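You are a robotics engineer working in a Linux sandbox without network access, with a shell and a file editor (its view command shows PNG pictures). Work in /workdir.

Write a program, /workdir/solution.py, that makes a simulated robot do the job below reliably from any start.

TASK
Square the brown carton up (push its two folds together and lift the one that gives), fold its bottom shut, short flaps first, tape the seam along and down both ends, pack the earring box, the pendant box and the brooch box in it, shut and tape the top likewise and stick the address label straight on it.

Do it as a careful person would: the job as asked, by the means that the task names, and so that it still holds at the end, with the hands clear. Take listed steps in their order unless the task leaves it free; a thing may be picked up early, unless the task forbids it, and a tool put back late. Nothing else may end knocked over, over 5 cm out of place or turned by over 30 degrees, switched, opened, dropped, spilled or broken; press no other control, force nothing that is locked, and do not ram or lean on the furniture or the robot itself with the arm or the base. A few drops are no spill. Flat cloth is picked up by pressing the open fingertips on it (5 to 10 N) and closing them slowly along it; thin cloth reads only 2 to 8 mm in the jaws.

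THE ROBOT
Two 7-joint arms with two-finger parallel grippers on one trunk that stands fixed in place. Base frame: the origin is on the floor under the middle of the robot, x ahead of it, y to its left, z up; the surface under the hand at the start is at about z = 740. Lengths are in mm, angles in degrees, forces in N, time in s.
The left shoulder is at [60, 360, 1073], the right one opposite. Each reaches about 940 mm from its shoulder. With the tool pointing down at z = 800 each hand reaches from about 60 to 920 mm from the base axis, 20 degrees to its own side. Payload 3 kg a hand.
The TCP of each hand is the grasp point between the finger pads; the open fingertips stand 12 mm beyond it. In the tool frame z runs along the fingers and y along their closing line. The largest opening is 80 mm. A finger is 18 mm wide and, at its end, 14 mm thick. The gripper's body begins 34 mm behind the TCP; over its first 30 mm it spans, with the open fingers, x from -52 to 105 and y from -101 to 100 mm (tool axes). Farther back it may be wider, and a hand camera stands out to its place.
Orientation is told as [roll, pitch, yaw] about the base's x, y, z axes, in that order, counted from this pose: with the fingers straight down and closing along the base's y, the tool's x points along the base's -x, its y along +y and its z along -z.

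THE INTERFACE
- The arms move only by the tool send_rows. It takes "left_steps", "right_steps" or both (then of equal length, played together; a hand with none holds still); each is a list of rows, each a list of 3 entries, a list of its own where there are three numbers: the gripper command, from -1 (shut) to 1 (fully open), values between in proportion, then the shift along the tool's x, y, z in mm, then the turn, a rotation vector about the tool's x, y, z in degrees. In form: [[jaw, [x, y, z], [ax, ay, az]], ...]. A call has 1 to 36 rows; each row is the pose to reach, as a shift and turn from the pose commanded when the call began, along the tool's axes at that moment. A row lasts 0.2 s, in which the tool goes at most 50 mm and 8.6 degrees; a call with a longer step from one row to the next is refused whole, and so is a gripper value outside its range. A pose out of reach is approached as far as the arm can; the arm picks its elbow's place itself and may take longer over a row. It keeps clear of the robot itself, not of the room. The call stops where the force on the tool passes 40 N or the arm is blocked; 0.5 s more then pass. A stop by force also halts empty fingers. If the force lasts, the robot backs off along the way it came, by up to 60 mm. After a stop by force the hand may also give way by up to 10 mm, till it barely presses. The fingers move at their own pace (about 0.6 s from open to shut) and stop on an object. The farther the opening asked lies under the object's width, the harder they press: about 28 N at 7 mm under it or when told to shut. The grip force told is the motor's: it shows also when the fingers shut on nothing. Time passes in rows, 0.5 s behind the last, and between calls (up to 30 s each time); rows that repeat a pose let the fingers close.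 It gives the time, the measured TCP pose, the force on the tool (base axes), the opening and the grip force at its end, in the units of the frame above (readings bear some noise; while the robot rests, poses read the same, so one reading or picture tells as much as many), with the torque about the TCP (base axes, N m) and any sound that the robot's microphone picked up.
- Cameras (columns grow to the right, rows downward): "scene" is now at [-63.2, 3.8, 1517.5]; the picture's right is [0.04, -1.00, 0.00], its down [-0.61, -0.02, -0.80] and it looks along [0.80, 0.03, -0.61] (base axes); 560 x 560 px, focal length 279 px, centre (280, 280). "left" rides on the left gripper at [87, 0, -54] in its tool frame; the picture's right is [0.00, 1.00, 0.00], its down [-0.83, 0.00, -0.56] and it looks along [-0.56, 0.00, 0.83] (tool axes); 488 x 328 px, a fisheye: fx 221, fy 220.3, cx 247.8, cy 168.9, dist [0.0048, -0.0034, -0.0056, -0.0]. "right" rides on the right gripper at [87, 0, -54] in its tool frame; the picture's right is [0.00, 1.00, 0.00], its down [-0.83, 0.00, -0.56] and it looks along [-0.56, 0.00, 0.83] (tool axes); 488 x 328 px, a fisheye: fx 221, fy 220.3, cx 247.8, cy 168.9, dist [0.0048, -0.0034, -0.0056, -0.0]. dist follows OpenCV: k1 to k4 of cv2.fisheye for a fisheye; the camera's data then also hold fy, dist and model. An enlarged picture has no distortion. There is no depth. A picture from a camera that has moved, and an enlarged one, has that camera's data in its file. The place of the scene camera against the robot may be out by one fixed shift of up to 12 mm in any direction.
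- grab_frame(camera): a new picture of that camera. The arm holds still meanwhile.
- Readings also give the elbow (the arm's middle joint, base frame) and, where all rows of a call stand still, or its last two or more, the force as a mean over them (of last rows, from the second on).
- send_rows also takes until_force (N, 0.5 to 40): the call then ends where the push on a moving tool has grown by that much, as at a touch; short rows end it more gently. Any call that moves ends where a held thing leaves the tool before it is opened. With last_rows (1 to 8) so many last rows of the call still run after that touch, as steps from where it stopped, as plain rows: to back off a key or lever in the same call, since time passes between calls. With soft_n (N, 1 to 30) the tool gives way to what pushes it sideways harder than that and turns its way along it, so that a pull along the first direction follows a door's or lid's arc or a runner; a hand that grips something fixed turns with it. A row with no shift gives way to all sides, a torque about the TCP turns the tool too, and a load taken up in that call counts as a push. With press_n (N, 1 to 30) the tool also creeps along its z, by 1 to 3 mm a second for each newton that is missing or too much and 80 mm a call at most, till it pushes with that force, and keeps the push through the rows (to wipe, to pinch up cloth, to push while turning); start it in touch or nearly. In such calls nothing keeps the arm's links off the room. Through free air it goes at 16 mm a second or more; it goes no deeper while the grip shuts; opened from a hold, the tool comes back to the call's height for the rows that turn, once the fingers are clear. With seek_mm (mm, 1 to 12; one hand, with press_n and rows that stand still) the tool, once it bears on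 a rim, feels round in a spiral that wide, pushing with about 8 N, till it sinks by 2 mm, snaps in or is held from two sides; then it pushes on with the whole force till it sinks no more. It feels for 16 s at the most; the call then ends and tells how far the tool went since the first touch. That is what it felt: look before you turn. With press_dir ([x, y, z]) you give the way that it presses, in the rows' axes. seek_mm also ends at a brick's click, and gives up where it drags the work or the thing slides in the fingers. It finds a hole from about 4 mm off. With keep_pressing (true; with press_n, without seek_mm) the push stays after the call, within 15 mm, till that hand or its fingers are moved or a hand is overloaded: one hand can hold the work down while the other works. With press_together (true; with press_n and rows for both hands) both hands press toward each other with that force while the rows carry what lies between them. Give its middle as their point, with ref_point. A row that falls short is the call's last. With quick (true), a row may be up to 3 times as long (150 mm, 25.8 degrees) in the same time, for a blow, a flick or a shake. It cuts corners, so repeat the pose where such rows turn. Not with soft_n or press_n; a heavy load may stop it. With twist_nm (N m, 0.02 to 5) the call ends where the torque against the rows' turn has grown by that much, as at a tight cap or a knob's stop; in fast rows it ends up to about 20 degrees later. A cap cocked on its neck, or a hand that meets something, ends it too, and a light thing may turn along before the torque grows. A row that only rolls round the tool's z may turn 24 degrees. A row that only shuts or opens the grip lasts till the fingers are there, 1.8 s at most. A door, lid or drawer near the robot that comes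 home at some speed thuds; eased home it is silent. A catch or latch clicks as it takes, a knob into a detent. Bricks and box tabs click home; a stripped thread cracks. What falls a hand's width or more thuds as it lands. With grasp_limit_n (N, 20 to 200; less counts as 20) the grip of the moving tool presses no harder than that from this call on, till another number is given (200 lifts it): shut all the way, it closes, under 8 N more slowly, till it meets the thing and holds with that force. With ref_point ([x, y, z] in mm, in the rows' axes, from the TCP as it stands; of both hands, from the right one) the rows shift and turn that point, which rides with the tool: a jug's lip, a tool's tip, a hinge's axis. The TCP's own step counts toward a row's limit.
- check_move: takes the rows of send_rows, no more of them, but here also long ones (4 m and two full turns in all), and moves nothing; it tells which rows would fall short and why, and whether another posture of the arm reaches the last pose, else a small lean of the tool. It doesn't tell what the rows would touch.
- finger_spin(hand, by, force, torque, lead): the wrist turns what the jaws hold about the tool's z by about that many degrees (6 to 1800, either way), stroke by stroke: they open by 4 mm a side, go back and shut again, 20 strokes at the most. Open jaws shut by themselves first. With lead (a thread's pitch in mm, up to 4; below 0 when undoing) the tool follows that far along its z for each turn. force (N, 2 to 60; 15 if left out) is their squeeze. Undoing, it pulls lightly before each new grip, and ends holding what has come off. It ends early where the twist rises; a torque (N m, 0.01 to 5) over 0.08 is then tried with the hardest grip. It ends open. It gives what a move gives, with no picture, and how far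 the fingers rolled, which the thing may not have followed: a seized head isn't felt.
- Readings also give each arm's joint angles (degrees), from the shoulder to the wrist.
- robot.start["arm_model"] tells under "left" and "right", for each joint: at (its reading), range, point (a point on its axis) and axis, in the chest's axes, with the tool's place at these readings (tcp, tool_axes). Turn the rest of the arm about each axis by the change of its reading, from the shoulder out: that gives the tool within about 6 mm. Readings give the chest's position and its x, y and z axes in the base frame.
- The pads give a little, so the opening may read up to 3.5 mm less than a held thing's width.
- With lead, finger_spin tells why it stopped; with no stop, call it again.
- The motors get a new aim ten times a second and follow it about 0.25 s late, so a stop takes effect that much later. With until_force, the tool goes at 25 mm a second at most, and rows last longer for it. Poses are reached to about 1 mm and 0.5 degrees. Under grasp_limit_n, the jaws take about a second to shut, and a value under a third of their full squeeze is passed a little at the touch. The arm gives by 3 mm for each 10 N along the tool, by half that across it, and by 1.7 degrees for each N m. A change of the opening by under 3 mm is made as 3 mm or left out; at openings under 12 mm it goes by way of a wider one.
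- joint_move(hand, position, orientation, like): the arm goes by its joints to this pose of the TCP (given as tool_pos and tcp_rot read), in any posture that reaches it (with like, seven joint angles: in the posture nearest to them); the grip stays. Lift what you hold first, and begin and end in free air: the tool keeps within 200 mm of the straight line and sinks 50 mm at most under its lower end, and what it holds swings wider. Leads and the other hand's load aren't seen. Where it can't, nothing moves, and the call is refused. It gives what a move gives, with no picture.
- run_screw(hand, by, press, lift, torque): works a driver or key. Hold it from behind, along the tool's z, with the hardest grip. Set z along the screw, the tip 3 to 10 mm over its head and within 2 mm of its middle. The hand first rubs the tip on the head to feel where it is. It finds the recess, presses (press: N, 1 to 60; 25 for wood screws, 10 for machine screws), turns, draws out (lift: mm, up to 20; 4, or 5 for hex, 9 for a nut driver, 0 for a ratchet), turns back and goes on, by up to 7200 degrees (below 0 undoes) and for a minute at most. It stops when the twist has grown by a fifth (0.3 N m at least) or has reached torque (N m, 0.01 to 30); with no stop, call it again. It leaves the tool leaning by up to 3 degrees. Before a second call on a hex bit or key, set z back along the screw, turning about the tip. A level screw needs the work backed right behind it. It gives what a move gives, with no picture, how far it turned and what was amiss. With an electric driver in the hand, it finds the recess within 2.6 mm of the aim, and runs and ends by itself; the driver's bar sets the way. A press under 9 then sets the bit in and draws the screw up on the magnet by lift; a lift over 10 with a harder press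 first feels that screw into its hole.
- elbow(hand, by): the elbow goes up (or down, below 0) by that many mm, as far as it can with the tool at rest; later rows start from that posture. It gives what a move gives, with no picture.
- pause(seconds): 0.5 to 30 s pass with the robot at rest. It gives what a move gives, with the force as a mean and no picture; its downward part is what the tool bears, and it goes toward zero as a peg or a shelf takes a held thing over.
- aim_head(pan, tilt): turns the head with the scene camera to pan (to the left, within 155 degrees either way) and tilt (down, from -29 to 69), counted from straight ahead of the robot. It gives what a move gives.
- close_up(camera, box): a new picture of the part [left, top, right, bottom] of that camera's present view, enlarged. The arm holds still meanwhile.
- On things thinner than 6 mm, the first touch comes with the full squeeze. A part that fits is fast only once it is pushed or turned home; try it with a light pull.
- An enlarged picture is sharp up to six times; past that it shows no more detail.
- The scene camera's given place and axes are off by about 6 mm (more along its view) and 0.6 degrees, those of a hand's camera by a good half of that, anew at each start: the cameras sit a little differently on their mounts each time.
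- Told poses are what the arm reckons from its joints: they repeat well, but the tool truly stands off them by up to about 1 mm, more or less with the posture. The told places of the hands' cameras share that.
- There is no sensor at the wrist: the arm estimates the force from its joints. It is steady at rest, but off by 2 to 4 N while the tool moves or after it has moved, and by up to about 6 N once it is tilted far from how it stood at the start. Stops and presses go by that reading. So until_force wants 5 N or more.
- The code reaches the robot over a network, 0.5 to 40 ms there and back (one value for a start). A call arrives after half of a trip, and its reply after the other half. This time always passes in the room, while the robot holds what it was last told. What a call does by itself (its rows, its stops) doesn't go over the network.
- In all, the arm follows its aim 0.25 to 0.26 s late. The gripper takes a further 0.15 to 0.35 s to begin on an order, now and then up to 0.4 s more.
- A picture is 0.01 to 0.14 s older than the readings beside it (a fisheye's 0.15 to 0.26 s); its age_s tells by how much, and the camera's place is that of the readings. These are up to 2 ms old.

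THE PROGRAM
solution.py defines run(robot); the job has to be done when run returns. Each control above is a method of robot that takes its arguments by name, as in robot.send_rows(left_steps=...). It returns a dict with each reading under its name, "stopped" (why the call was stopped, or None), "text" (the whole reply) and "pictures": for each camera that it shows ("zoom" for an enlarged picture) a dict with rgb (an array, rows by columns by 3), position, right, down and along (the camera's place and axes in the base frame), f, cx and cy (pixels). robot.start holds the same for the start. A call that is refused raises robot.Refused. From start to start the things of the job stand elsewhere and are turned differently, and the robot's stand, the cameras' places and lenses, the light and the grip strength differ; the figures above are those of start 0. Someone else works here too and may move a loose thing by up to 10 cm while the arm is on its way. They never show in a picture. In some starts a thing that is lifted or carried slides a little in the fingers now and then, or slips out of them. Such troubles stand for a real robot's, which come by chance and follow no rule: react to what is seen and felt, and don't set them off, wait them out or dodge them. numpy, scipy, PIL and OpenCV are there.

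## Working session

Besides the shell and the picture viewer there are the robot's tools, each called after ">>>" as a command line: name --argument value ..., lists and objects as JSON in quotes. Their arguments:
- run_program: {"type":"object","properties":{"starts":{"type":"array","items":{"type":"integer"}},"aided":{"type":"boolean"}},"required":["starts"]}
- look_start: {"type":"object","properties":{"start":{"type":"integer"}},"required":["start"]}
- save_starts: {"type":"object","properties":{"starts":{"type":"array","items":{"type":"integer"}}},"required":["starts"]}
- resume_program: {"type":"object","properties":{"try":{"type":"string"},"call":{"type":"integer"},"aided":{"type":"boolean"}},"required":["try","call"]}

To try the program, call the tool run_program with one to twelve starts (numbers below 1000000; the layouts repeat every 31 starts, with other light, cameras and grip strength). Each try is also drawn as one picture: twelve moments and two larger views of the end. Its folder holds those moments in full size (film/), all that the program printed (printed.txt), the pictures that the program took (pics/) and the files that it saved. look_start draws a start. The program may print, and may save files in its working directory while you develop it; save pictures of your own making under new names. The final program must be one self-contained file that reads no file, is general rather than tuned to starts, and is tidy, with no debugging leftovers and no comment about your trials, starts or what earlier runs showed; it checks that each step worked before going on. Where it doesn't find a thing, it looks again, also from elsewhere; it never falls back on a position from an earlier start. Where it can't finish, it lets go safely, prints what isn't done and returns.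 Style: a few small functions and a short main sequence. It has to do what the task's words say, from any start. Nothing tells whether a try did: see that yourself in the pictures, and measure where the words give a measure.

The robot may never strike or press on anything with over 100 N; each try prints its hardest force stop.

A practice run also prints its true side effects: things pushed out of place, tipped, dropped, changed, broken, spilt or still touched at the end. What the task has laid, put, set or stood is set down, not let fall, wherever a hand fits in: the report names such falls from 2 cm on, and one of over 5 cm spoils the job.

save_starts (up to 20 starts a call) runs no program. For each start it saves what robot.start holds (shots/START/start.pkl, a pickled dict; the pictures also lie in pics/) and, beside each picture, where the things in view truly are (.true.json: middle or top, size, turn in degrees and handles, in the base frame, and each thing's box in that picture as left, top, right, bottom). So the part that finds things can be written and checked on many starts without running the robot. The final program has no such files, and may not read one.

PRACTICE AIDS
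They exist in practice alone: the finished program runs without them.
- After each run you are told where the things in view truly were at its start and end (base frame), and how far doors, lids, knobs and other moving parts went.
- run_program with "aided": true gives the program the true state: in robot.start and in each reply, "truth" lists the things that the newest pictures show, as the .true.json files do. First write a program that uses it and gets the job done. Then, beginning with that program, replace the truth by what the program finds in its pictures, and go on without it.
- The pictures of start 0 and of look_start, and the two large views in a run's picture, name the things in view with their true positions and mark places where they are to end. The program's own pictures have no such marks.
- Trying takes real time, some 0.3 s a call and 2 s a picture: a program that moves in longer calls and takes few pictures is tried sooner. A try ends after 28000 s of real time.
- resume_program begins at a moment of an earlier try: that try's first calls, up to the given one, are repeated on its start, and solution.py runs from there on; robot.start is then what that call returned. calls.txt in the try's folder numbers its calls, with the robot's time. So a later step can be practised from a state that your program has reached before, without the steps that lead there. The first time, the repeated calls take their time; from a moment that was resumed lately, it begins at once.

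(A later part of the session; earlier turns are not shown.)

>>> run_program --starts '[110,116,119,120,123,124,125,129,136,139,147,152]' --aided true

```text
start 110: the program ran to its end; ended at 1473 s after 616 calls; force stops 0; side effects: none; picture: runs/079_start110/film.png
truly, at the start (base frame, mm): brown carton middle [691.0, -157.0, 742.0], turned -94.0 degrees; earring box middle [645.0, 122.0, 755.0], turned 70.0 degrees; brown carton inside top [646.0, -154.0, 818.0], turned -94.0 degrees; pendant box middle [607.0, 253.0, 754.0], turned -72.0 degrees; brooch box middle [717.0, 11.0, 756.0], turned -74.0 degrees; address label middle [812.0, 129.0, 815.0], turned -77.0 degrees; brown carton back bottom flap middle [590.0, -300.0, 751.0], turned to 0.0 degrees (shut 90.0, open 0.0); brown carton front bottom flap middle [602.0, -150.0, 742.0], turned to 0.0 degrees (shut 90.0, open 0.0); brown carton left bottom flap middle [609.0, -116.0, 748.0], turned to 0.0 degrees (shut 90.0, open 0.0); brown carton back wall middle [679.0, -307.0, 751.0], turned to 178.0 degrees (shut 90.0, open 0.0); brown carton left wall middle [693.0, -122.0, 748.0], turned to 2.0 degrees (shut 90.0, open 0.0); brown carton back top flap middle [768.0, -314.0, 751.0], turned to 0.0 degrees (shut 90.0, open 0.0); label feeder middle [838.0, 134.0, 777.0], turned -77.0 degrees; brown carton front top flap middle [779.0, -164.0, 742.0], turned to 0.0 degrees (shut 90.0, open 0.0); brown carton left top flap middle [778.0, -129.0, 748.0], turned to 0.0 degrees (shut 90.0, open 0.0)
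truly, at the end (base frame, mm): brown carton middle [643.0, -223.0, 792.0], turned 176.0 degrees; brooch box middle [646.0, -139.0, 818.0], turned -94.0 degrees; address label middle [812.0, 129.0, 815.0], turned -77.0 degrees; brown carton front top flap middle [645.0, -184.0, 843.0], turned to 90.3 degrees (shut 90.0, open 0.0); brown carton right top flap middle [572.0, -139.0, 839.0], turned to 90.0 degrees (shut 90.0, open 0.0); brown carton right wall middle [533.0, -138.0, 792.0], turned to 87.8 degrees (shut 90.0, open 0.0); red tape gun middle [807.0, -503.0, 769.0], turned 9.0 degrees
truly, parts that move: brown carton back bottom flap turns from 90 (shut) to 0 (open) degrees: 0 at the start, 0 to 90.3 on the way, 90 at the end; brown carton front bottom flap turns from 90 (shut) to 0 (open) degrees: 0 at the start, 0 to 90.3 on the way, 90 at the end; brown carton left bottom flap turns from 90 (shut) to 0 (open) degrees: 0 at the start, 0 to 168.3 on the way, 89.7 at the end; brown carton back wall turns from 90 (shut) to 0 (open) degrees: 178 at the start, 45 to 178 on the way, 92.2 at the end; brown carton left wall turns from 90 (shut) to 0 (open) degrees: 2 at the start, 2 to 135 on the way, 87.8 at the end; brown carton back top flap turns from 90 (shut) to 0 (open) degrees: 0 at the start, -95.4 to 90.3 on the way, 90.3 at the end; brown carton front top flap turns from 90 (shut) to 0 (open) degrees: 0 at the start, -96.7 to 90.3 on the way, 90.3 at the end; brown carton left top flap turns from 90 (shut) to 0 (open) degrees: 0 at the start, 0 to 166.9 on the way, 90 at the end
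Stopped because the tape does not run along the seam and down the end. Not done: tape the top, stick the label on, put the tape gun back

start 116: the program ran to its end; ended at 1347 s after 590 calls; force stops 0; side effects: none; picture: runs/079_start116/film.png
truly, at the start (base frame, mm): brown carton middle [705.0, -203.0, 742.0], turned -77.0 degrees; earring box middle [758.0, -5.0, 755.0], turned 154.0 degrees; brown carton inside top [661.0, -213.0, 818.0], turned -77.0 degrees; pendant box middle [696.0, 188.0, 754.0], turned -93.0 degrees; brooch box middle [877.0, -12.0, 756.0], turned 0.0 degrees; address label middle [838.0, 142.0, 815.0], turned -83.0 degrees; brown carton back bottom flap middle [652.0, -369.0, 751.0], turned to 0.0 degrees (shut 90.0, open 0.0); brown carton front bottom flap middle [618.0, -223.0, 742.0], turned to 0.0 degrees (shut 90.0, open 0.0); brown carton back wall middle [739.0, -349.0, 751.0], turned to 178.0 degrees (shut 90.0, open 0.0); brown carton left bottom flap middle [614.0, -188.0, 748.0], turned to 0.0 degrees (shut 90.0, open 0.0); label feeder middle [864.0, 145.0, 777.0], turned -83.0 degrees; brown carton left wall middle [697.0, -169.0, 748.0], turned to 2.0 degrees (shut 90.0, open 0.0); brown carton back top flap middle [825.0, -329.0, 751.0], turned to 0.0 degrees (shut 90.0, open 0.0); brown carton front top flap middle [791.0, -183.0, 742.0], turned to 0.0 degrees (shut 90.0, open 0.0); brown carton left top flap middle [780.0, -150.0, 748.0], turned to 0.0 degrees (shut 90.0, open 0.0)
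truly, at the end (base frame, mm): brown carton middle [700.0, -65.0, 792.0], turned -12.0 degrees; brooch box middle [687.0, -143.0, 817.0], turned 168.0 degrees; address label middle [689.0, -108.0, 845.0], turned -103.0 degrees; brown carton back wall middle [672.0, -217.0, 792.0], turned to 91.8 degrees (shut 90.0, open 0.0); brown carton back top flap middle [680.0, -179.0, 843.0], turned to 90.2 degrees (shut 90.0, open 0.0); brown carton left top flap middle [615.0, -124.0, 839.0], turned to 90.0 degrees (shut 90.0, open 0.0)
truly, parts that move: brown carton back bottom flap turns from 90 (shut) to 0 (open) degrees: 0 at the start, 0 to 90.3 on the way, 90 at the end; brown carton front bottom flap turns from 90 (shut) to 0 (open) degrees: 0 at the start, 0 to 90.3 on the way, 90 at the end; brown carton back wall turns from 90 (shut) to 0 (open) degrees: 178 at the start, 45 to 178 on the way, 91.8 at the end; brown carton left bottom flap turns from 90 (shut) to 0 (open) degrees: 0 at the start, 0 to 166.6 on the way, 89.7 at the end; brown carton left wall turns from 90 (shut) to 0 (open) degrees: 2 at the start, 2 to 135 on the way, 88.2 at the end; brown carton back top flap turns from 90 (shut) to 0 (open) degrees: 0 at the start, -95.5 to 90.3 on the way, 90.2 at the end; brown carton front top flap turns from 90 (shut) to 0 (open) degrees: 0 at the start, -95.7 to 90.3 on the way, 90.3 at the end; brown carton left top flap turns from 90 (shut) to 0 (open) degrees: 0 at the start, 0 to 163 on the way, 90 at the end
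The carton is packed, taped and labelled.

start 119: the program ran to its end; ended at 1045 s after 445 calls; force stops 1, the hardest at 40 N; side effects: none; picture: runs/079_start119/film.png
truly, at the start (base frame, mm): earring box middle [612.0, 18.0, 755.0], turned 151.0 degrees; brown carton inside top [670.0, -169.0, 818.0], turned -94.0 degrees; pendant box middle [660.0, 134.0, 754.0], turned -44.0 degrees; brooch box middle [713.0, 36.0, 756.0], turned -88.0 degrees; address label middle [828.0, 80.0, 815.0], turned -65.0 degrees; brown carton back bottom flap middle [617.0, -316.0, 751.0], turned to 0.0 degrees (shut 90.0, open 0.0); brown carton back wall middle [705.0, -321.0, 751.0], turned to 178.0 degrees (shut 90.0, open 0.0); brown carton front bottom flap middle [626.0, -166.0, 742.0], turned to 0.0 degrees (shut 90.0, open 0.0); brown carton left bottom flap middle [632.0, -131.0, 748.0], turned to 0.0 degrees (shut 90.0, open 0.0); brown carton left wall middle [717.0, -137.0, 748.0], turned to 2.0 degrees (shut 90.0, open 0.0); brown carton back top flap middle [794.0, -327.0, 751.0], turned to 0.0 degrees (shut 90.0, open 0.0); brown carton front top flap middle [804.0, -178.0, 742.0], turned to 0.0 degrees (shut 90.0, open 0.0); brown carton left top flap middle [802.0, -142.0, 748.0], turned to 0.0 degrees (shut 90.0, open 0.0)
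truly, at the end (base frame, mm): brown carton middle [632.0, -257.0, 792.0], turned 175.0 degrees; brooch box middle [638.0, -175.0, 817.0], turned -95.0 degrees; address label middle [636.0, -145.0, 845.0], turned -95.0 degrees; brown carton front top flap middle [635.0, -219.0, 843.0], turned to 90.2 degrees (shut 90.0, open 0.0); brown carton right top flap middle [564.0, -173.0, 839.0], turned to 89.9 degrees (shut 90.0, open 0.0); red tape gun middle [758.0, -551.0, 769.0], turned 0.0 degrees; brown carton right wall middle [526.0, -170.0, 792.0], turned to 88.7 degrees (shut 90.0, open 0.0); brown carton left top flap middle [711.0, -187.0, 839.0], turned to 89.9 degrees (shut 90.0, open 0.0); brown carton back top flap middle [639.0, -141.0, 843.0], turned to 90.2 degrees (shut 90.0, open 0.0)
truly, parts that move: brown carton back bottom flap turns from 90 (shut) to 0 (open) degrees: 0 at the start, 0 to 90.3 on the way, 90 at the end; brown carton back wall turns from 90 (shut) to 0 (open) degrees: 178 at the start, 45 to 178 on the way, 91.3 at the end; brown carton front bottom flap turns from 90 (shut) to 0 (open) degrees: 0 at the start, 0 to 90.3 on the way, 90 at the end; brown carton left bottom flap turns from 90 (shut) to 0 (open) degrees: 0 at the start, 0 to 168 on the way, 89.7 at the end; brown carton left wall turns from 90 (shut) to 0 (open) degrees: 2 at the start, 2 to 135 on the way, 88.7 at the end; brown carton back top flap turns from 90 (shut) to 0 (open) degrees: 0 at the start, -95.4 to 90.3 on the way, 90.2 at the end; brown carton front top flap turns from 90 (shut) to 0 (open) degrees: 0 at the start, -96.6 to 90.3 on the way, 90.2 at the end; brown carton left top flap turns from 90 (shut) to 0 (open) degrees: 0 at the start, 0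 to 167.2 on the way, 89.9 at the end
The carton is packed, taped and labelled.

start 120: the program ran to its end; ended at 956 s after 397 calls; force stops 0; side effects: none; picture: runs/079_start120/film.png
truly, at the start (base frame, mm): brown carton middle [690.0, -201.0, 742.0], turned -103.0 degrees; earring box middle [601.0, 147.0, 755.0], turned -131.0 degrees; brown carton inside top [646.0, -191.0, 818.0], turned -103.0 degrees; pendant box middle [709.0, 145.0, 754.0], turned 38.0 degrees; brooch box middle [700.0, 30.0, 756.0], turned -31.0 degrees; address label middle [852.0, 137.0, 815.0], turned -72.0 degrees; brown carton back bottom flap middle [570.0, -327.0, 751.0], turned to 0.0 degrees (shut 90.0, open 0.0); brown carton back wall middle [656.0, -347.0, 751.0], turned to 178.0 degrees (shut 90.0, open 0.0); brown carton front bottom flap middle [603.0, -181.0, 742.0], turned to 0.0 degrees (shut 90.0, open 0.0); brown carton left bottom flap middle [615.0, -148.0, 748.0], turned to 0.0 degrees (shut 90.0, open 0.0); brown carton left wall middle [698.0, -167.0, 748.0], turned to 2.0 degrees (shut 90.0, open 0.0); brown carton back top flap middle [743.0, -367.0, 751.0], turned to 0.0 degrees (shut 90.0, open 0.0); brown carton front top flap middle [776.0, -221.0, 742.0], turned to 0.0 degrees (shut 90.0, open 0.0); brown carton left top flap middle [780.0, -186.0, 748.0], turned to 0.0 degrees (shut 90.0, open 0.0); label feeder middle [877.0, 145.0, 777.0], turned -72.0 degrees; carton leaflet middle [985.0, -178.0, 873.0], turned -85.0 degrees
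truly, at the end (base frame, mm): brown carton middle [635.0, -246.0, 792.0], turned 175.0 degrees; brooch box middle [639.0, -161.0, 817.0], turned -94.0 degrees; address label middle [638.0, -135.0, 845.0], turned -94.0 degrees; brown carton front top flap middle [638.0, -208.0, 843.0], turned to 90.2 degrees (shut 90.0, open 0.0); brown carton right top flap middle [565.0, -162.0, 839.0], turned to 89.9 degrees (shut 90.0, open 0.0); red tape gun middle [747.0, -618.0, 769.0], turned 0.0 degrees; brown carton right wall middle [527.0, -160.0, 792.0], turned to 87.8 degrees (shut 90.0, open 0.0); brown carton left top flap middle [712.0, -176.0, 839.0], turned to 89.9 degrees (shut 90.0, open 0.0); brown carton front bottom flap middle [638.0, -208.0, 742.0], turned to 90.0 degrees (shut 90.0, open 0.0); brown carton back top flap middle [639.0, -130.0, 843.0], turned to 90.2 degrees (shut 90.0, open 0.0)
truly, parts that move: brown carton back bottom flap turns from 90 (shut) to 0 (open) degrees: 0 at the start, 0 to 90.3 on the way, 90 at the end; brown carton back wall turns from 90 (shut) to 0 (open) degrees: 178 at the start, 45 to 178 on the way, 92.2 at the end; brown carton front bottom flap turns from 90 (shut) to 0 (open) degrees: 0 at the start, 0 to 90.3 on the way, 90 at the end; brown carton left bottom flap turns from 90 (shut) to 0 (open) degrees: 0 at the start, 0 to 166 on the way, 89.7 at the end; brown carton left wall turns from 90 (shut) to 0 (open) degrees: 2 at the start, 2 to 135 on the way, 87.8 at the end; brown carton back top flap turns from 90 (shut) to 0 (open) degrees: 0 at the start, -95.6 to 90.3 on the way, 90.2 at the end; brown carton front top flap turns from 90 (shut) to 0 (open) degrees: 0 at the start, -95.1 to 90.4 on the way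, 90.2 at the end; brown carton left top flap turns from 90 (shut) to 0 (open) degrees: 0 at the start, 0 to 165.8 on the way, 89.9 at the end
The carton is packed, taped and labelled.

start 123: the program ran to its end; ended at 547 s after 254 calls; force stops 0; side effects: none; picture: runs/079_start123/film.png
truly, at the start (base frame, mm): brown carton middle [715.0, -170.0, 742.0], turned -90.0 degrees; earring box middle [615.0, 4.0, 755.0], turned -58.0 degrees; brown carton inside top [670.0, -170.0, 818.0], turned -90.0 degrees; pendant box middle [643.0, 169.0, 754.0], turned 24.0 degrees; brooch box middle [782.0, 193.0, 756.0], turned -168.0 degrees; address label middle [840.0, 85.0, 815.0], turned -90.0 degrees; brown carton back bottom flap middle [626.0, -320.0, 751.0], turned to 0.0 degrees (shut 90.0, open 0.0); brown carton back wall middle [715.0, -320.0, 751.0], turned to 178.0 degrees (shut 90.0, open 0.0); brown carton front bottom flap middle [626.0, -170.0, 742.0], turned to 0.0 degrees (shut 90.0, open 0.0); brown carton left bottom flap middle [630.0, -135.0, 748.0], turned to 0.0 degrees (shut 90.0, open 0.0); brown carton left wall middle [715.0, -135.0, 748.0], turned to 2.0 degrees (shut 90.0, open 0.0); brown carton back top flap middle [804.0, -320.0, 751.0], turned to 0.0 degrees (shut 90.0, open 0.0); brown carton front top flap middle [804.0, -170.0, 742.0], turned to 0.0 degrees (shut 90.0, open 0.0); brown carton left top flap middle [800.0, -135.0, 748.0], turned to 0.0 degrees (shut 90.0, open 0.0); red tape gun middle [749.0, -571.0, 769.0], turned 10.0 degrees; label feeder middle [866.0, 85.0, 777.0], turned -90.0 degrees
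truly, at the end (base frame, mm): brown carton middle [638.0, -113.0, 792.0], turned -6.0 degrees; earring box middle [585.0, 260.0, 755.0], turned -90.0 degrees; pendant box middle [643.0, 169.0, 754.0], turned 24.0 degrees; brooch box middle [723.0, 227.0, 756.0], turned -166.0 degrees; address label middle [840.0, 85.0, 815.0], turned -90.0 degrees; brown carton back top flap middle [625.0, -294.0, 869.0], turned to -48.2 degrees (shut 90.0, open 0.0); brown carton left top flap middle [522.0, -178.0, 877.0], turned to 0.2 degrees (shut 90.0, open 0.0); brown carton back wall middle [628.0, -266.0, 792.0], turned to 92.5 degrees (shut 90.0, open 0.0); red tape gun middle [753.0, -570.0, 769.0], turned 10.0 degrees; brown carton left wall middle [522.0, -178.0, 792.0], turned to 87.5 degrees (shut 90.0, open 0.0); brown carton right top flap middle [744.0, -201.0, 877.0], turned to -0.0 degrees (shut 90.0, open 0.0); brown carton back bottom flap middle [632.0, -228.0, 742.0], turned to 90.0 degrees (shut 90.0, open 0.0); brown carton left bottom flap middle [560.0, -180.0, 746.0], turned to 89.9 degrees (shut 90.0, open 0.0)
truly, parts that move: brown carton back bottom flap turns from 90 (shut) to 0 (open) degrees: 0 at the start, 0 to 90.3 on the way, 90 at the end; brown carton back wall turns from 90 (shut) to 0 (open) degrees: 178 at the start, 45 to 178 on the way, 92.5 at the end; brown carton front bottom flap turns from 90 (shut) to 0 (open) degrees: 0 at the start, 0 to 90.3 on the way, 90.2 at the end; brown carton left bottom flap turns from 90 (shut) to 0 (open) degrees: 0 at the start, 0 to 165.9 on the way, 89.9 at the end; brown carton left wall turns from 90 (shut) to 0 (open) degrees: 2 at the start, 2 to 135 on the way, 87.5 at the end; brown carton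 back top flap turns from 90 (shut) to 0 (open) degrees: 0 at the start, -97.8 to 1.7 on the way, -48.2 at the end; brown carton front top flap turns from 90 (shut) to 0 (open) degrees: 0 at the start, -95.1 to 1.9 on the way, -47.1 at the end; brown carton left top flap turns from 90 (shut) to 0 (open) degrees: 0 at the start, 0 to 0.2 on the way, 0.2 at the end
Stopped because not to be seen: earring box. Not done: pack the boxes, fold the top shut, tape the top, stick the label on, put the tape gun back

start 124: the program ran to its end; ended at 900 s after 404 calls; force stops 0; side effects: none; picture: runs/079_start124/film.png
truly, at the start (base frame, mm): brown carton middle [729.0, -187.0, 742.0], turned -104.0 degrees; earring box middle [606.0, 71.0, 755.0], turned -10.0 degrees; brown carton inside top [686.0, -177.0, 818.0], turned -104.0 degrees; pendant box middle [721.0, 157.0, 754.0], turned -142.0 degrees; brooch box middle [675.0, 249.0, 756.0], turned 178.0 degrees; address label middle [804.0, 21.0, 815.0], turned -90.0 degrees; brown carton back bottom flap middle [607.0, -311.0, 751.0], turned to 0.0 degrees (shut 90.0, open 0.0); brown carton right bottom flap middle [602.0, -346.0, 744.0], turned to -0.0 degrees (shut 90.0, open 0.0); brown carton back wall middle [693.0, -333.0, 751.0], turned to 178.0 degrees (shut 90.0, open 0.0); brown carton front bottom flap middle [643.0, -166.0, 742.0], turned to 0.0 degrees (shut 90.0, open 0.0); brown carton left bottom flap middle [655.0, -133.0, 748.0], turned to 0.0 degrees (shut 90.0, open 0.0); brown carton back top flap middle [779.0, -354.0, 751.0], turned to 0.0 degrees (shut 90.0, open 0.0); brown carton left wall middle [738.0, -153.0, 748.0], turned to 2.0 degrees (shut 90.0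, open 0.0); red tape gun middle [725.0, -541.0, 769.0], turned 8.0 degrees; label feeder middle [830.0, 21.0, 777.0], turned -90.0 degrees; brown carton left top flap middle [820.0, -174.0, 748.0], turned to 0.0 degrees (shut 90.0, open 0.0)
truly, at the end (base frame, mm): brown carton middle [633.0, -245.0, 792.0], turned 175.0 degrees; pendant box middle [637.0, -162.0, 787.0], turned 174.0 degrees; brooch box middle [637.0, -160.0, 817.0], turned -95.0 degrees; address label middle [804.0, 21.0, 815.0], turned -90.0 degrees; brown carton front top flap middle [636.0, -214.0, 865.0], turned to 54.7 degrees (shut 90.0, open 0.0); red tape gun middle [707.0, -310.0, 817.0], turned -61.0 degrees; brown carton right top flap middle [565.0, -160.0, 840.0], turned to 89.3 degrees (shut 90.0, open 0.0); brown carton right wall middle [527.0, -158.0, 792.0], turned to 88.4 degrees (shut 90.0, open 0.0); brown carton left top flap middle [711.0, -175.0, 840.0], turned to 88.4 degrees (shut 90.0, open 0.0); brown carton back top flap middle [640.0, -120.0, 868.0], turned to 48.8 degrees (shut 90.0, open 0.0)
truly, parts that move: brown carton back bottom flap turns from 90 (shut) to 0 (open) degrees: 0 at the start, 0 to 90.3 on the way, 90 at the end; brown carton right bottom flap turns from 90 (shut) to 0 (open) degrees: -0 at the start, -0 to 168.2 on the way, 89.7 at the end; brown carton back wall turns from 90 (shut) to 0 (open) degrees: 178 at the start, 45 to 178 on the way, 91.6 at the end; brown carton front bottom flap turns from 90 (shut) to 0 (open) degrees: 0 at the start, 0 to 90.3 on the way, 90 at the end; brown carton left bottom flap turns from 90 (shut) to 0 (open) degrees: 0 at the start, 0 to 164.1 on the way, 89.7 at the end; brown carton back top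 flap turns from 90 (shut) to 0 (open) degrees: 0 at the start, -96.5 to 90.3 on the way, 48.8 at the end; brown carton left wall turns from 90 (shut) to 0 (open) degrees: 2 at the start, 2 to 135 on the way, 88.4 at the end; brown carton left top flap turns from 90 (shut) to 0 (open) degrees: 0 at the start, 0 to 161.5 on the way, 88.4 at the end
Stopped because the tape gun is not to be seen. Not done: tape the top, stick the label on, put the tape gun back

start 125: the program ran to its end; ended at 1027 s after 419 calls; force stops 0; side effects: none; picture: runs/079_start125/film.png
truly, at the start (base frame, mm): brown carton middle [710.0, -149.0, 742.0], turned -64.0 degrees; earring box middle [796.0, 85.0, 755.0], turned 18.0 degrees; brown carton inside top [670.0, -168.0, 818.0], turned -64.0 degrees; pendant box middle [756.0, 248.0, 754.0], turned 52.0 degrees; brooch box middle [674.0, 118.0, 756.0], turned 171.0 degrees; address label middle [908.0, 179.0, 815.0], turned -92.0 degrees; brown carton left bottom flap middle [618.0, -155.0, 748.0], turned to 0.0 degrees (shut 90.0, open 0.0); brown carton front bottom flap middle [630.0, -188.0, 742.0], turned to 0.0 degrees (shut 90.0, open 0.0); brown carton back bottom flap middle [696.0, -322.0, 751.0], turned to 0.0 degrees (shut 90.0, open 0.0); brown carton left wall middle [694.0, -117.0, 748.0], turned to 2.0 degrees (shut 90.0, open 0.0); brown carton back wall middle [776.0, -283.0, 751.0], turned to 178.0 degrees (shut 90.0, open 0.0); label feeder middle [934.0, 178.0, 777.0], turned -92.0 degrees; brown carton left top flap middle [770.0, -79.0, 748.0], turned to 0.0 degrees (shut 90.0, open 0.0); brown carton front top flap middle [789.0, -109.0, 742.0], turned to 0.0 degrees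 (shut 90.0, open 0.0); brown carton back top flap middle [856.0, -243.0, 751.0], turned to 0.0 degrees (shut 90.0, open 0.0)
truly, at the end (base frame, mm): brown carton middle [675.0, -193.0, 792.0], turned 169.0 degrees; brown carton inside top [690.0, -118.0, 748.0], turned 169.0 degrees; brooch box middle [689.0, -109.0, 817.0], turned 79.0 degrees; address label middle [693.0, -84.0, 845.0], turned -102.0 degrees; red tape gun middle [775.0, -481.0, 769.0], turned 10.0 degrees; brown carton front top flap middle [682.0, -156.0, 843.0], turned to 90.2 degrees (shut 90.0, open 0.0)
truly, parts that move: brown carton left bottom flap turns from 90 (shut) to 0 (open) degrees: 0 at the start, 0 to 168.2 on the way, 89.7 at the end; brown carton front bottom flap turns from 90 (shut) to 0 (open) degrees: 0 at the start, 0 to 90.3 on the way, 90 at the end; brown carton back bottom flap turns from 90 (shut) to 0 (open) degrees: 0 at the start, 0 to 90.3 on the way, 90 at the end; brown carton left wall turns from 90 (shut) to 0 (open) degrees: 2 at the start, 2 to 135 on the way, 87.8 at the end; brown carton back wall turns from 90 (shut) to 0 (open) degrees: 178 at the start, 45 to 178 on the way, 92.2 at the end; brown carton left top flap turns from 90 (shut) to 0 (open) degrees: 0 at the start, 0 to 165.7 on the way, 89.9 at the end; brown carton front top flap turns from 90 (shut) to 0 (open) degrees: 0 at the start, -95 to 90.3 on the way, 90.2 at the end; brown carton back top flap turns from 90 (shut) to 0 (open) degrees: 0 at the start, -96.9 to 90.3 on the way, 90.2 at the end
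The carton is packed, taped and labelled.

start 129: the program ran to its end; ended at 1051 s after 465 calls; force stops 0; side effects: none; picture: runs/079_start129/film.png
truly, at the start (base frame, mm): brown carton middle [715.0, -270.0, 742.0], turned -90.0 degrees; earring box middle [597.0, -24.0, 755.0], turned 143.0 degrees; brown carton inside top [670.0, -270.0, 818.0], turned -90.0 degrees; pendant box middle [698.0, 119.0, 754.0], turned -50.0 degrees; brooch box middle [749.0, -40.0, 756.0], turned 151.0 degrees; address label middle [840.0, -15.0, 815.0], turned -90.0 degrees; brown carton back bottom flap middle [626.0, -420.0, 751.0], turned to 0.0 degrees (shut 90.0, open 0.0); brown carton front bottom flap middle [626.0, -270.0, 742.0], turned to 0.0 degrees (shut 90.0, open 0.0); brown carton left bottom flap middle [630.0, -235.0, 748.0], turned to 0.0 degrees (shut 90.0, open 0.0); brown carton back wall middle [715.0, -420.0, 751.0], turned to 178.0 degrees (shut 90.0, open 0.0); brown carton left wall middle [715.0, -235.0, 748.0], turned to 2.0 degrees (shut 90.0, open 0.0); brown carton back top flap middle [804.0, -420.0, 751.0], turned to 0.0 degrees (shut 90.0, open 0.0); brown carton front top flap middle [804.0, -270.0, 742.0], turned to 0.0 degrees (shut 90.0, open 0.0); brown carton left top flap middle [800.0, -235.0, 748.0], turned to 0.0 degrees (shut 90.0, open 0.0)
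truly, at the end (base frame, mm): brown carton middle [634.0, -248.0, 792.0], turned 175.0 degrees; brown carton inside top [641.0, -172.0, 748.0], turned 175.0 degrees; brooch box middle [640.0, -163.0, 817.0], turned 84.0 degrees; address label middle [640.0, -137.0, 845.0], turned -96.0 degrees; brown carton front top flap middle [637.0, -210.0, 843.0], turned to 90.2 degrees (shut 90.0, open 0.0); brown carton right top flap middle [566.0, -164.0, 839.0], turned to 89.9 degrees (shut 90.0, open 0.0); brown carton right wall middle [527.0, -162.0, 792.0], turned to 88.6 degrees (shut 90.0, open 0.0); red tape gun middle [758.0, -670.0, 769.0], turned 9.0 degrees; brown carton left top flap middle [712.0, -179.0, 839.0], turned to 89.9 degrees (shut 90.0, open 0.0); brown carton front bottom flap middle [637.0, -210.0, 742.0], turned to 90.0 degrees (shut 90.0, open 0.0); brown carton back top flap middle [641.0, -133.0, 843.0], turned to 90.2 degrees (shut 90.0, open 0.0)
truly, parts that move: brown carton back bottom flap turns from 90 (shut) to 0 (open) degrees: 0 at the start, 0 to 90.3 on the way, 90 at the end; brown carton front bottom flap turns from 90 (shut) to 0 (open) degrees: 0 at the start, 0 to 90.3 on the way, 90 at the end; brown carton left bottom flap turns from 90 (shut) to 0 (open) degrees: 0 at the start, 0 to 162.3 on the way, 89.7 at the end; brown carton back wall turns from 90 (shut) to 0 (open) degrees: 178 at the start, 45 to 178 on the way, 91.4 at the end; brown carton left wall turns from 90 (shut) to 0 (open) degrees: 2 at the start, 2 to 135 on the way, 88.6 at the end; brown carton back top flap turns from 90 (shut) to 0 (open) degrees: 0 at the start, -95.8 to 90.3 on the way, 90.2 at the end; brown carton front top flap turns from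 90 (shut) to 0 (open) degrees: 0 at the start, -94.2 to 90.3 on the way, 90.2 at the end; brown carton left top flap turns from 90 (shut) to 0 (open) degrees: 0 at the start, 0 to 161.9 on the way, 89.9 at the end
The carton is packed, taped and labelled.

start 136: the program ran to its end; ended at 992 s after 449 calls; force stops 0; side effects: none; picture: runs/079_start136/film.png
truly, at the start (base frame, mm): brown carton middle [714.0, -146.0, 742.0], turned -79.0 degrees; earring box middle [784.0, 292.0, 755.0], turned -101.0 degrees; brown carton inside top [670.0, -155.0, 818.0], turned -79.0 degrees; pendant box middle [772.0, 144.0, 754.0], turned 150.0 degrees; brooch box middle [685.0, 35.0, 756.0], turned -64.0 degrees; address label middle [882.0, 154.0, 815.0], turned -108.0 degrees; brown carton left bottom flap middle [624.0, -128.0, 748.0], turned to 0.0 degrees (shut 90.0, open 0.0); brown carton front bottom flap middle [627.0, -163.0, 742.0], turned to 0.0 degrees (shut 90.0, open 0.0); brown carton back bottom flap middle [656.0, -310.0, 751.0], turned to 0.0 degrees (shut 90.0, open 0.0); brown carton left wall middle [707.0, -112.0, 748.0], turned to 2.0 degrees (shut 90.0, open 0.0); brown carton back wall middle [743.0, -293.0, 751.0], turned to 178.0 degrees (shut 90.0, open 0.0); brown carton left top flap middle [791.0, -95.0, 748.0], turned to 0.0 degrees (shut 90.0, open 0.0); brown carton front top flap middle [801.0, -129.0, 742.0], turned to 0.0 degrees (shut 90.0, open 0.0); brown carton back top flap middle [830.0, -276.0, 751.0], turned to 0.0 degrees (shut 90.0, open 0.0)
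truly, at the end (base frame, mm): brown carton middle [675.0, -188.0, 792.0], turned 168.0 degrees; brooch box middle [690.0, -103.0, 817.0], turned -102.0 degrees; address label middle [694.0, -80.0, 845.0], turned -102.0 degrees; brown carton front top flap middle [683.0, -151.0, 843.0], turned to 90.2 degrees (shut 90.0, open 0.0)
truly, parts that move: brown carton left bottom flap turns from 90 (shut) to 0 (open) degrees: 0 at the start, 0 to 164.7 on the way, 89.7 at the end; brown carton front bottom flap turns from 90 (shut) to 0 (open) degrees: 0 at the start, 0 to 90.3 on the way, 90 at the end; brown carton back bottom flap turns from 90 (shut) to 0 (open) degrees: 0 at the start, 0 to 90.3 on the way, 90 at the end; brown carton left wall turns from 90 (shut) to 0 (open) degrees: 2 at the start, 2 to 135 on the way, 87.9 at the end; brown carton back wall turns from 90 (shut) to 0 (open) degrees: 178 at the start, 45 to 178 on the way, 92.1 at the end; brown carton left top flap turns from 90 (shut) to 0 (open) degrees: 0 at the start, 0 to 163.9 on the way, 89.9 at the end; brown carton front top flap turns from 90 (shut) to 0 (open) degrees: 0 at the start, -94.5 to 90.3 on the way, 90.2 at the end; brown carton back top flap turns from 90 (shut) to 0 (open) degrees: 0 at the start, -96.3 to 90.3 on the way, 90.2 at the end
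The carton is packed, taped and labelled.

start 139: the program ran to its end; ended at 1035 s after 482 calls; force stops 0; side effects: none; picture: runs/079_start139/film.png
truly, at the start (base frame, mm): brown carton middle [673.0, -141.0, 742.0], turned -82.0 degrees; earring box middle [674.0, 140.0, 755.0], turned -143.0 degrees; brown carton inside top [629.0, -148.0, 818.0], turned -82.0 degrees; pendant box middle [776.0, 242.0, 754.0], turned 165.0 degrees; brooch box middle [786.0, 50.0, 756.0], turned -171.0 degrees; address label middle [895.0, 163.0, 815.0], turned -112.0 degrees; brown carton back bottom flap middle [606.0, -302.0, 751.0], turned to 0.0 degrees (shut 90.0, open 0.0); brown carton front bottom flap middle [585.0, -154.0, 742.0], turned to 0.0 degrees (shut 90.0, open 0.0); brown carton left bottom flap middle [584.0, -118.0, 748.0], turned to 0.0 degrees (shut 90.0, open 0.0); brown carton back wall middle [694.0, -290.0, 751.0], turned to 178.0 degrees (shut 90.0, open 0.0); brown carton left wall middle [668.0, -107.0, 748.0], turned to 2.0 degrees (shut 90.0, open 0.0); brown carton back top flap middle [782.0, -278.0, 751.0], turned to 0.0 degrees (shut 90.0, open 0.0); brown carton front top flap middle [761.0, -129.0, 742.0], turned to 0.0 degrees (shut 90.0, open 0.0); brown carton left top flap middle [753.0, -95.0, 748.0], turned to 0.0 degrees (shut 90.0, open 0.0)
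truly, at the end (base frame, mm): brown carton middle [674.0, -204.0, 792.0], turned 167.0 degrees; brooch box middle [690.0, -121.0, 817.0], turned 76.0 degrees; address label middle [696.0, -98.0, 845.0], turned -103.0 degrees; brown carton front top flap middle [683.0, -167.0, 843.0], turned to 90.2 degrees (shut 90.0, open 0.0)
truly, parts that move: brown carton back bottom flap turns from 90 (shut) to 0 (open) degrees: 0 at the start, 0 to 90.3 on the way, 90 at the end; brown carton front bottom flap turns from 90 (shut) to 0 (open) degrees: 0 at the start, 0 to 90.3 on the way, 90 at the end; brown carton left bottom flap turns from 90 (shut) to 0 (open) degrees: 0 at the start, 0 to 167 on the way, 89.7 at the end; brown carton back wall turns from 90 (shut) to 0 (open) degrees: 178 at the start, 45 to 178 on the way, 91.7 at the end; brown carton left wall turns from 90 (shut) to 0 (open) degrees: 2 at the start, 2 to 135 on the way, 88.3 at the end; brown carton back top flap turns from 90 (shut) to 0 (open) degrees: 0 at the start, -96.1 to 90.3 on the way, 90.2 at the end; brown carton front top flap turns from 90 (shut) to 0 (open) degrees: 0 at the start, -95.6 to 90.3 on the way, 90.2 at the end; brown carton left top flap turns from 90 (shut) to 0 (open) degrees: 0 at the start, 0 to 161.3 on the way, 89.9 at the end
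The carton is packed, taped and labelled.

start 147: the program ran to its end; ended at 1139 s after 530 calls; force stops 0; side effects: none; picture: runs/079_start147/film.png
truly, at the start (base frame, mm): brown carton middle [705.0, -203.0, 742.0], turned -77.0 degrees; earring box middle [758.0, -5.0, 755.0], turned 154.0 degrees; brown carton inside top [661.0, -213.0, 818.0], turned -77.0 degrees; pendant box middle [696.0, 188.0, 754.0], turned -93.0 degrees; brooch box middle [877.0, -12.0, 756.0], turned 0.0 degrees; address label middle [838.0, 142.0, 815.0], turned -83.0 degrees; brown carton front bottom flap middle [618.0, -223.0, 742.0], turned to 0.0 degrees (shut 90.0, open 0.0); brown carton back bottom flap middle [652.0, -369.0, 751.0], turned to 0.0 degrees (shut 90.0, open 0.0); brown carton left bottom flap middle [614.0, -188.0, 748.0], turned to 0.0 degrees (shut 90.0, open 0.0); brown carton left wall middle [697.0, -169.0, 748.0], turned to 2.0 degrees (shut 90.0, open 0.0); brown carton back wall middle [739.0, -349.0, 751.0], turned to 178.0 degrees (shut 90.0, open 0.0); label feeder middle [864.0, 145.0, 777.0], turned -83.0 degrees
truly, at the end (base frame, mm): brown carton middle [674.0, -209.0, 792.0], turned 168.0 degrees; brooch box middle [691.0, -126.0, 817.0], turned 78.0 degrees; address label middle [698.0, -104.0, 846.0], turned -102.0 degrees; brown carton front top flap middle [682.0, -172.0, 843.0], turned to 90.2 degrees (shut 90.0, open 0.0)
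truly, parts that move: brown carton front bottom flap turns from 90 (shut) to 0 (open) degrees: 0 at the start, 0 to 90.3 on the way, 90 at the end; brown carton back bottom flap turns from 90 (shut) to 0 (open) degrees: 0 at the start, 0 to 90.3 on the way, 90 at the end; brown carton left bottom flap turns from 90 (shut) to 0 (open) degrees: 0 at the start, 0 to 167.6 on the way, 89.7 at the end; brown carton left wall turns from 90 (shut) to 0 (open) degrees: 2 at the start, 2 to 135 on the way, 87.8 at the end; brown carton back wall turns from 90 (shut) to 0 (open) degrees: 178 at the start, 45 to 178 on the way, 92.2 at the end; brown carton right bottom flap turns from 90 (shut) to 0 (open) degrees: -0 at the start, -0 to 165.9 on the way, 89.7 at the end; brown carton back top flap turns from 90 (shut) to 0 (open) degrees: 0 at the start, -95.6 to 90.3 on the way, 90.2 at the end; brown carton front top flap turns from 90 (shut) to 0 (open) degrees: 0 at the start, -95.3 to 90.3 on the way, 90.2 at the end
The carton is packed, taped and labelled.

start 152: the program ran to its end; ended at 1067 s after 426 calls; force stops 1, the hardest at 40 N; side effects: none; picture: runs/079_start152/film.png
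truly, at the start (base frame, mm): brown carton middle [679.0, -154.0, 742.0], turned -84.0 degrees; earring box middle [618.0, 64.0, 755.0], turned -135.0 degrees; brown carton inside top [635.0, -159.0, 818.0], turned -84.0 degrees; pendant box middle [713.0, 58.0, 754.0], turned -2.0 degrees; brooch box middle [658.0, 216.0, 756.0], turned -20.0 degrees; address label middle [828.0, 102.0, 815.0], turned -75.0 degrees; brown carton front bottom flap middle [591.0, -163.0, 742.0], turned to 0.0 degrees (shut 90.0, open 0.0); brown carton left bottom flap middle [591.0, -128.0, 748.0], turned to 0.0 degrees (shut 90.0, open 0.0); brown carton back bottom flap middle [607.0, -312.0, 751.0], turned to 0.0 degrees (shut 90.0, open 0.0); brown carton left wall middle [675.0, -119.0, 748.0], turned to 2.0 degrees (shut 90.0, open 0.0); brown carton back wall middle [695.0, -303.0, 751.0], turned to 178.0 degrees (shut 90.0, open 0.0); brown carton left top flap middle [760.0, -110.0, 748.0], turned to 0.0 degrees (shut 90.0, open 0.0); brown carton front top flap middle [767.0, -144.0, 742.0], turned to 0.0 degrees (shut 90.0, open 0.0); brown carton back top flap middle [783.0, -293.0, 751.0], turned to 0.0 degrees (shut 90.0, open 0.0); label feeder middle [853.0, 109.0, 777.0], turned -75.0 degrees; carton leaflet middle [967.0, -210.0, 873.0], turned -92.0 degrees
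truly, at the end (base frame, mm): brown carton middle [637.0, -254.0, 793.0], turned 176.0 degrees; brooch box middle [639.0, -170.0, 817.0], turned -94.0 degrees; address label middle [646.0, -144.0, 845.0], turned -94.0 degrees; brown carton front top flap middle [639.0, -216.0, 843.0], turned to 90.2 degrees (shut 90.0, open 0.0); brown carton right top flap middle [566.0, -172.0, 839.0], turned to 89.9 degrees (shut 90.0, open 0.0); brown carton right wall middle [528.0, -170.0, 792.0], turned to 88.3 degrees (shut 90.0, open 0.0); brown carton back top flap middle [640.0, -139.0, 843.0], turned to 90.2 degrees (shut 90.0, open 0.0); brown carton left top flap middle [713.0, -183.0, 839.0], turned to 89.9 degrees (shut 90.0, open 0.0)
truly, parts that move: brown carton front bottom flap turns from 90 (shut) to 0 (open) degrees: 0 at the start, 0 to 90.3 on the way, 89.9 at the end; brown carton left bottom flap turns from 90 (shut) to 0 (open) degrees: 0 at the start, 0 to 166.4 on the way, 89.7 at the end; brown carton back bottom flap turns from 90 (shut) to 0 (open) degrees: 0 at the start, 0 to 90.3 on the way, 89.9 at the end; brown carton left wall turns from 90 (shut) to 0 (open) degrees: 2 at the start, 2 to 135 on the way, 88.3 at the end; brown carton back wall turns from 90 (shut) to 0 (open) degrees: 178 at the start, 45 to 178 on the way, 91.7 at the end; brown carton left top flap turns from 90 (shut) to 0 (open) degrees: 0 at the start, 0 to 167.1 on the way, 89.9 at the end; brown carton front top flap turns from 90 (shut) to 0 (open) degrees: 0 at the start, -96.3 to 90.3 on the way, 90.2 at the end; brown carton back top flap turns from 90 (shut) to 0 (open) degrees: 0 at the start, -95.7 to 90.3 on the way, 90.2 at the end
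The carton is packed, taped and labelled.
```

```bash
cd /workdir; python3 brief.py runs/079_start110 runs/079_start123 runs/079_start124 | grep -v -E "^ see #[0-9]+ s standing|^ plan \[0(, 0)*\]$" | cut -c1-250
```

```text
##### runs/079_start110
#0 look_round 21:50:04
 calibrated True 0.90 
 table Table(front=535, left=362) [625. -141.9 740. ]
#30 bring_near
 plan [3, 0, 3] carr ear l0/0 [685 312 0]; carr bro l0/0 [755 312 0];
 plan [0, 0, 3] carr bro l0/0 [755 312 0];
#113 open_up
#123 square_up #142 stand
#152 shut_short_flaps
#160 turn_seam_ahead
#168 shut_long_flaps
#175 tape
 taped False
#205 tape_seam:21 HEARD snap
 taped True
#217 turn_upright
#234 open_wide
#240 earring
#267 pendant
#284 brooch
#304 shut_short_flaps
#312 turn_seam_ahead
#321 shut_long_flaps
#328 tape
 taped False
#358 tape_seam:21 HEARD rip, snap
 taped False
TROUBLE the tape does not run along the seam and down the end lF[1 0 3]w80 rF[-2 -1 1]w80 Ft=90 Rt=90 bro:633,-219,792/175/90 ear:638,-135,759/85/0 pen:638,-135,788/-6/0 bro:638,-136,818/-96/0 add:812,129,815/-77/0 red:785,-510,769/8/0
 taped False
#406 tape_seam:21 HEARD rip, snap
 taped False
TROUBLE the tape does not run along the seam and down the end lF[1 0 1]w80 rF[0 -1 0]w80 Ft=90 Rt=90 bro:635,-219,792/175/90 ear:639,-135,759/85/0 pen:640,-135,787/-6/0 bro:640,-136,817/-95/0 add:812,129,815/-77/0 red:790,-509,769/8/0
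 taped False
#454 tape_seam:21 HEARD snap
 taped False
TROUBLE the tape does not run along the seam and down the end lF[0 0 0]w80 rF[-1 0 -1]w78 Ft=90 Rt=90 bro:637,-220,792/175/90 ear:641,-136,759/85/0 pen:641,-136,788/-5/0 bro:641,-137,818/-95/0 add:812,129,815/-77/0 red:795,-508,769/8/0
 taped False
#503 tape_seam:21 HEARD snap
 taped False
TROUBLE the tape does not run along the seam and down the end lF[0 1 1]w80 rF[-2 0 0]w80 Ft=90 Rt=90 bro:639,-221,792/176/90 ear:642,-137,759/85/0 pen:643,-137,788/-5/0 bro:643,-138,818/-95/0 add:812,129,815/-77/0 red:799,-507,769/8/0
 taped False
#551 tape_seam:21 HEARD rip, snap
 taped False
TROUBLE the tape does not run along the seam and down the end lF[0 0 2]w80 rF[-1 0 1]w80 Ft=90 Rt=90 bro:640,-222,792/176/90 ear:644,-137,759/86/0 pen:644,-137,788/-5/0 bro:644,-138,817/-95/0 add:812,129,815/-77/0 red:803,-506,769/9/0
 taped False
#599 tape_seam:21 HEARD rip, snap
 taped False
TROUBLE the tape does not run along the seam and down the end lF[0 0 -1]w80 rF[-2 -1 0]w80 Ft=90 Rt=90 bro:643,-223,792/176/90 ear:646,-138,759/86/0 pen:646,-138,788/-5/0 bro:646,-139,818/-94/0 add:812,129,815/-77/0 red:807,-503,769/9/0
end 22:22:27 22:22:27
Stopped because the tape does not run along the seam and down the end. Not done: tape the top, stick the label on, put the tape gun back

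##### runs/079_start123
#0 look_round 21:50:03
 calibrated True 0.92 
 table Table(front=535, left=310) [625. -176. 740.]
#30 bring_near
 see #31 earring box NONE 0.89,0.89 None
 plan [3, 0, 5] pull bro l2/10 [721 227 11]; carr ear l0/0 [585 260 0];
 see #78 earring box NONE 0.90,0.90 None
 plan [3, 0, 0] carr ear l0/0 [585 260 0];
#103 open_up
#113 square_up #132 stand
 see #133 earring box NONE 0.87,0.87,0.87 None
#146 shut_short_flaps
#154 turn_seam_ahead
#162 shut_long_flaps
#169 tape
 taped False
#199 tape_seam:21 HEARD snap
 taped True
#212 turn_upright
 see #213 earring box NONE 0.86,0.86,0.86 None
#233 open_wide
#239 earring
 see #240 earring box NONE 0.85,0.85,0.85 None
 see #244 earring box NONE 0.91 None
 see #248 earring box NONE 0.45,0.99,0.38,0.99,0.99 None
TROUBLE not to be seen: earring box lF[0 0 -1]w80 rF[0 0 0]w80 Bt=-48 Lw=87 bro:638,-113,792/-6/90 ear:585,260,755/-90/0 pen:643,169,754/24/0 bro:723,227,756/-166/0 add:840,85,815/-90/0 red:753,-570,769/10/0
end 21:59:37 21:59:37
Stopped because not to be seen: earring box. Not done: pack the boxes, fold the top shut, tape the top, stick the label on, put the tape gun back

##### runs/079_start124
#0 look_round 21:50:21
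 calibrated True 0.92 
 table Table(front=537, left=310) [627. -171.2 740. ]
#30 bring_near
 see #31 s brooch box [679 248 -2] 0.92,0.92,0.59,0.54,0.51,0.47 err [3.8 -1.1 -0.2]
 plan [3, 0, 0] carr ear l0/0 [587 260 0];
 see #71 s earring box [591 260 0] 0.51,0.89,0.52,0.50,0.50,0.46 err [4. -0.6 -0.3]
 see #71 s brooch box [679 248 -2] 0.86,0.86,0.59,0.54,0.51,0.47 err [3.6 -1.1 -0.2]
 see #80 s earring box [591 260 0] 0.50,0.89,0.52,0.50,0.50,0.46 err [4. -0.6 -0.3]
 see #80 s brooch box [679 248 -2] 0.86,0.86,0.58,0.54,0.51,0.43 err [3.6 -1.1 -0.2]
#86 open_up
 see #87 s earring box [591 260 0] 0.49,0.88,0.53,0.50,0.50,0.46 err [4. -0.6 -0.3]
 see #87 s brooch box [679 248 -2] 0.87,0.87,0.59,0.54,0.51,0.42 err [3.6 -1.1 -0.2]
#96 square_up #116 stand
 see #117 s earring box [591 260 0] 0.51,0.89,0.52,0.49,0.50,0.46 err [4. -0.6 -0.3]
 see #117 s brooch box [679 248 -2] 0.88,0.86,0.58,0.42,0.54,0.51 err [3.6 -1.1 -0.2]
#126 shut_short_flaps
#134 turn_seam_ahead
#142 shut_long_flaps
#149 tape
 taped False
#179 tape_seam:21 HEARD snap
 taped True
#192 turn_upright
 see #193 s earring box [591 260 90] 0.47,0.88,0.52,0.50,0.46,0.50 err [4. -0.6 -0.3]
 see #193 s brooch box [679 248 -2] 0.87,0.87,0.63,0.59,0.55,0.45 err [3.6 -1.1 -0.2]
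#209 open_wide
#215 earring
 see #216 s earring box [591 260 90] 0.51,0.89,0.52,0.49,0.50,0.46 err [4. -0.6 -0.3]
 see #216 s brooch box [679 248 -2] 0.88,0.48,0.89,0.58,0.53,0.51 err [3.6 -1.1 -0.2]
 see #225 s earring box [591 260 90] 0.49,0.88,0.49,0.45,0.54,0.39 err [4. -0.6 -0.3]
 see #225 s brooch box [679 248 -2] 0.87,0.71,0.74,0.88,0.76,0.50 err [3.6 -1.1 -0.2]
#237 lower_in:9 lF[0 -1 2]w51g10 rF[-1 -1 0]w80 Bt=-47 Ft=-46 Lw=87 bro:670,-88,792/-92/90 ear:585,-88,759/177/0 pen:721,157,754/-142/0 bro:675,249,756/178/0 add:804,21,815/-90/0 STOP stopped in row 6 (left hand): the force on the tool changed by as 
#241 pendant
 see #242 s brooch box [679 248 -2] 0.91,0.71,0.90,0.74,0.75,0.49 err [3.7 -1.1 -0.2]
#258 brooch
 see #259 s brooch box [679 248 -2] 0.91,0.71,0.91,0.74,0.75,0.51 err [3.7 -1.1 -0.3]
#269 lower_in:7 lF[-1 -3 1]w43g0 rF[-2 0 -1]w80 Bt=-47 Ft=-46 Lw=87 bro:670,-88,792/-92/90 ear:584,-88,759/177/0 pen:584,-88,788/-93/0 bro:648,128,756/-175/0 add:804,21,815/-90/0 HEARD thud STOP stopped in row 8 (left hand): the held thing left the t
TROUBLE a move was stopped: stopped in row 8 (left hand): the held thing left the tool; the commanded pose is now the measured one lF[-1 -3 1]w43g0 rF[-2 0 -1]w80 Bt=-47 Ft=-46 Lw=87 bro:670,-88,792/-92/90 ear:584,-88,759/177/0 pen:584,-88,788/-93/0 
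 plan [2] carr bro l1/0 [587 260 0];
 see #296 s brooch box [591 260 0] 0.93,0.71,0.74,0.93,0.76,0.51 err [4.4 -0.3 -0.9]
TROUBLE the fingers hold nothing of the right width lF[0 -3 2]w42 rF[-1 0 -1]w80 Bt=-47 Ft=-46 Lw=87 bro:670,-88,792/-92/90 ear:584,-88,759/177/0 pen:584,-88,788/-93/0 bro:637,178,756/-179/0 add:804,21,815/-90/0
 see #314 s brooch box [641 178 1] 0.89,0.71,0.89,0.74,0.76,0.50 err [3.7 -0.3 -0.5]
#332 shut_short_flaps
#340 turn_seam_ahead
#349 shut_long_flaps
#357 tape
 taped False
#373 tape_seam:6 lF[-1 -1 6]w29 rF[-2 -2 1]w0g27 Bt=87 Ft=87 Lt=89 Rt=89 bro:633,-244,792/175/90 ear:638,-161,759/84/0 pen:637,-162,788/174/0 bro:637,-160,818/-95/0 add:804,21,815/-90/0 STOP stopped in row 20 (right hand): the held thing left the too
TROUBLE a move was stopped: stopped in row 20 (right hand): the held thing left the tool; the commanded pose is now the measured one lF[-1 -1 6]w29 rF[-2 -2 1]w0g27 Bt=87 Ft=87 Lt=89 Rt=89 bro:633,-244,792/175/90 ear:638,-161,759/84/0 pen:637,-162,78
 taped False
 see #386 red tape gun NONE None
 see #389 red tape gun NONE None
 see #392 red tape gun NONE None
 see #395 red tape gun NONE None
 see #398 red tape gun NONE None
TROUBLE the tape gun is not to be seen lF[0 -1 2]w78 rF[0 0 0]w52 Bt=48 Ft=54 Lt=88 Lw=88 Rt=89 bro:633,-245,792/175/90 ear:637,-161,759/84/0 pen:637,-162,787/174/0 bro:637,-160,817/-95/0 add:804,21,815/-90/0 red:707,-310,817/-61/90
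end 22:06:36 22:06:36
Stopped because the tape gun is not to be seen. Not done: tape the top, stick the label on, put the tape gun back
```

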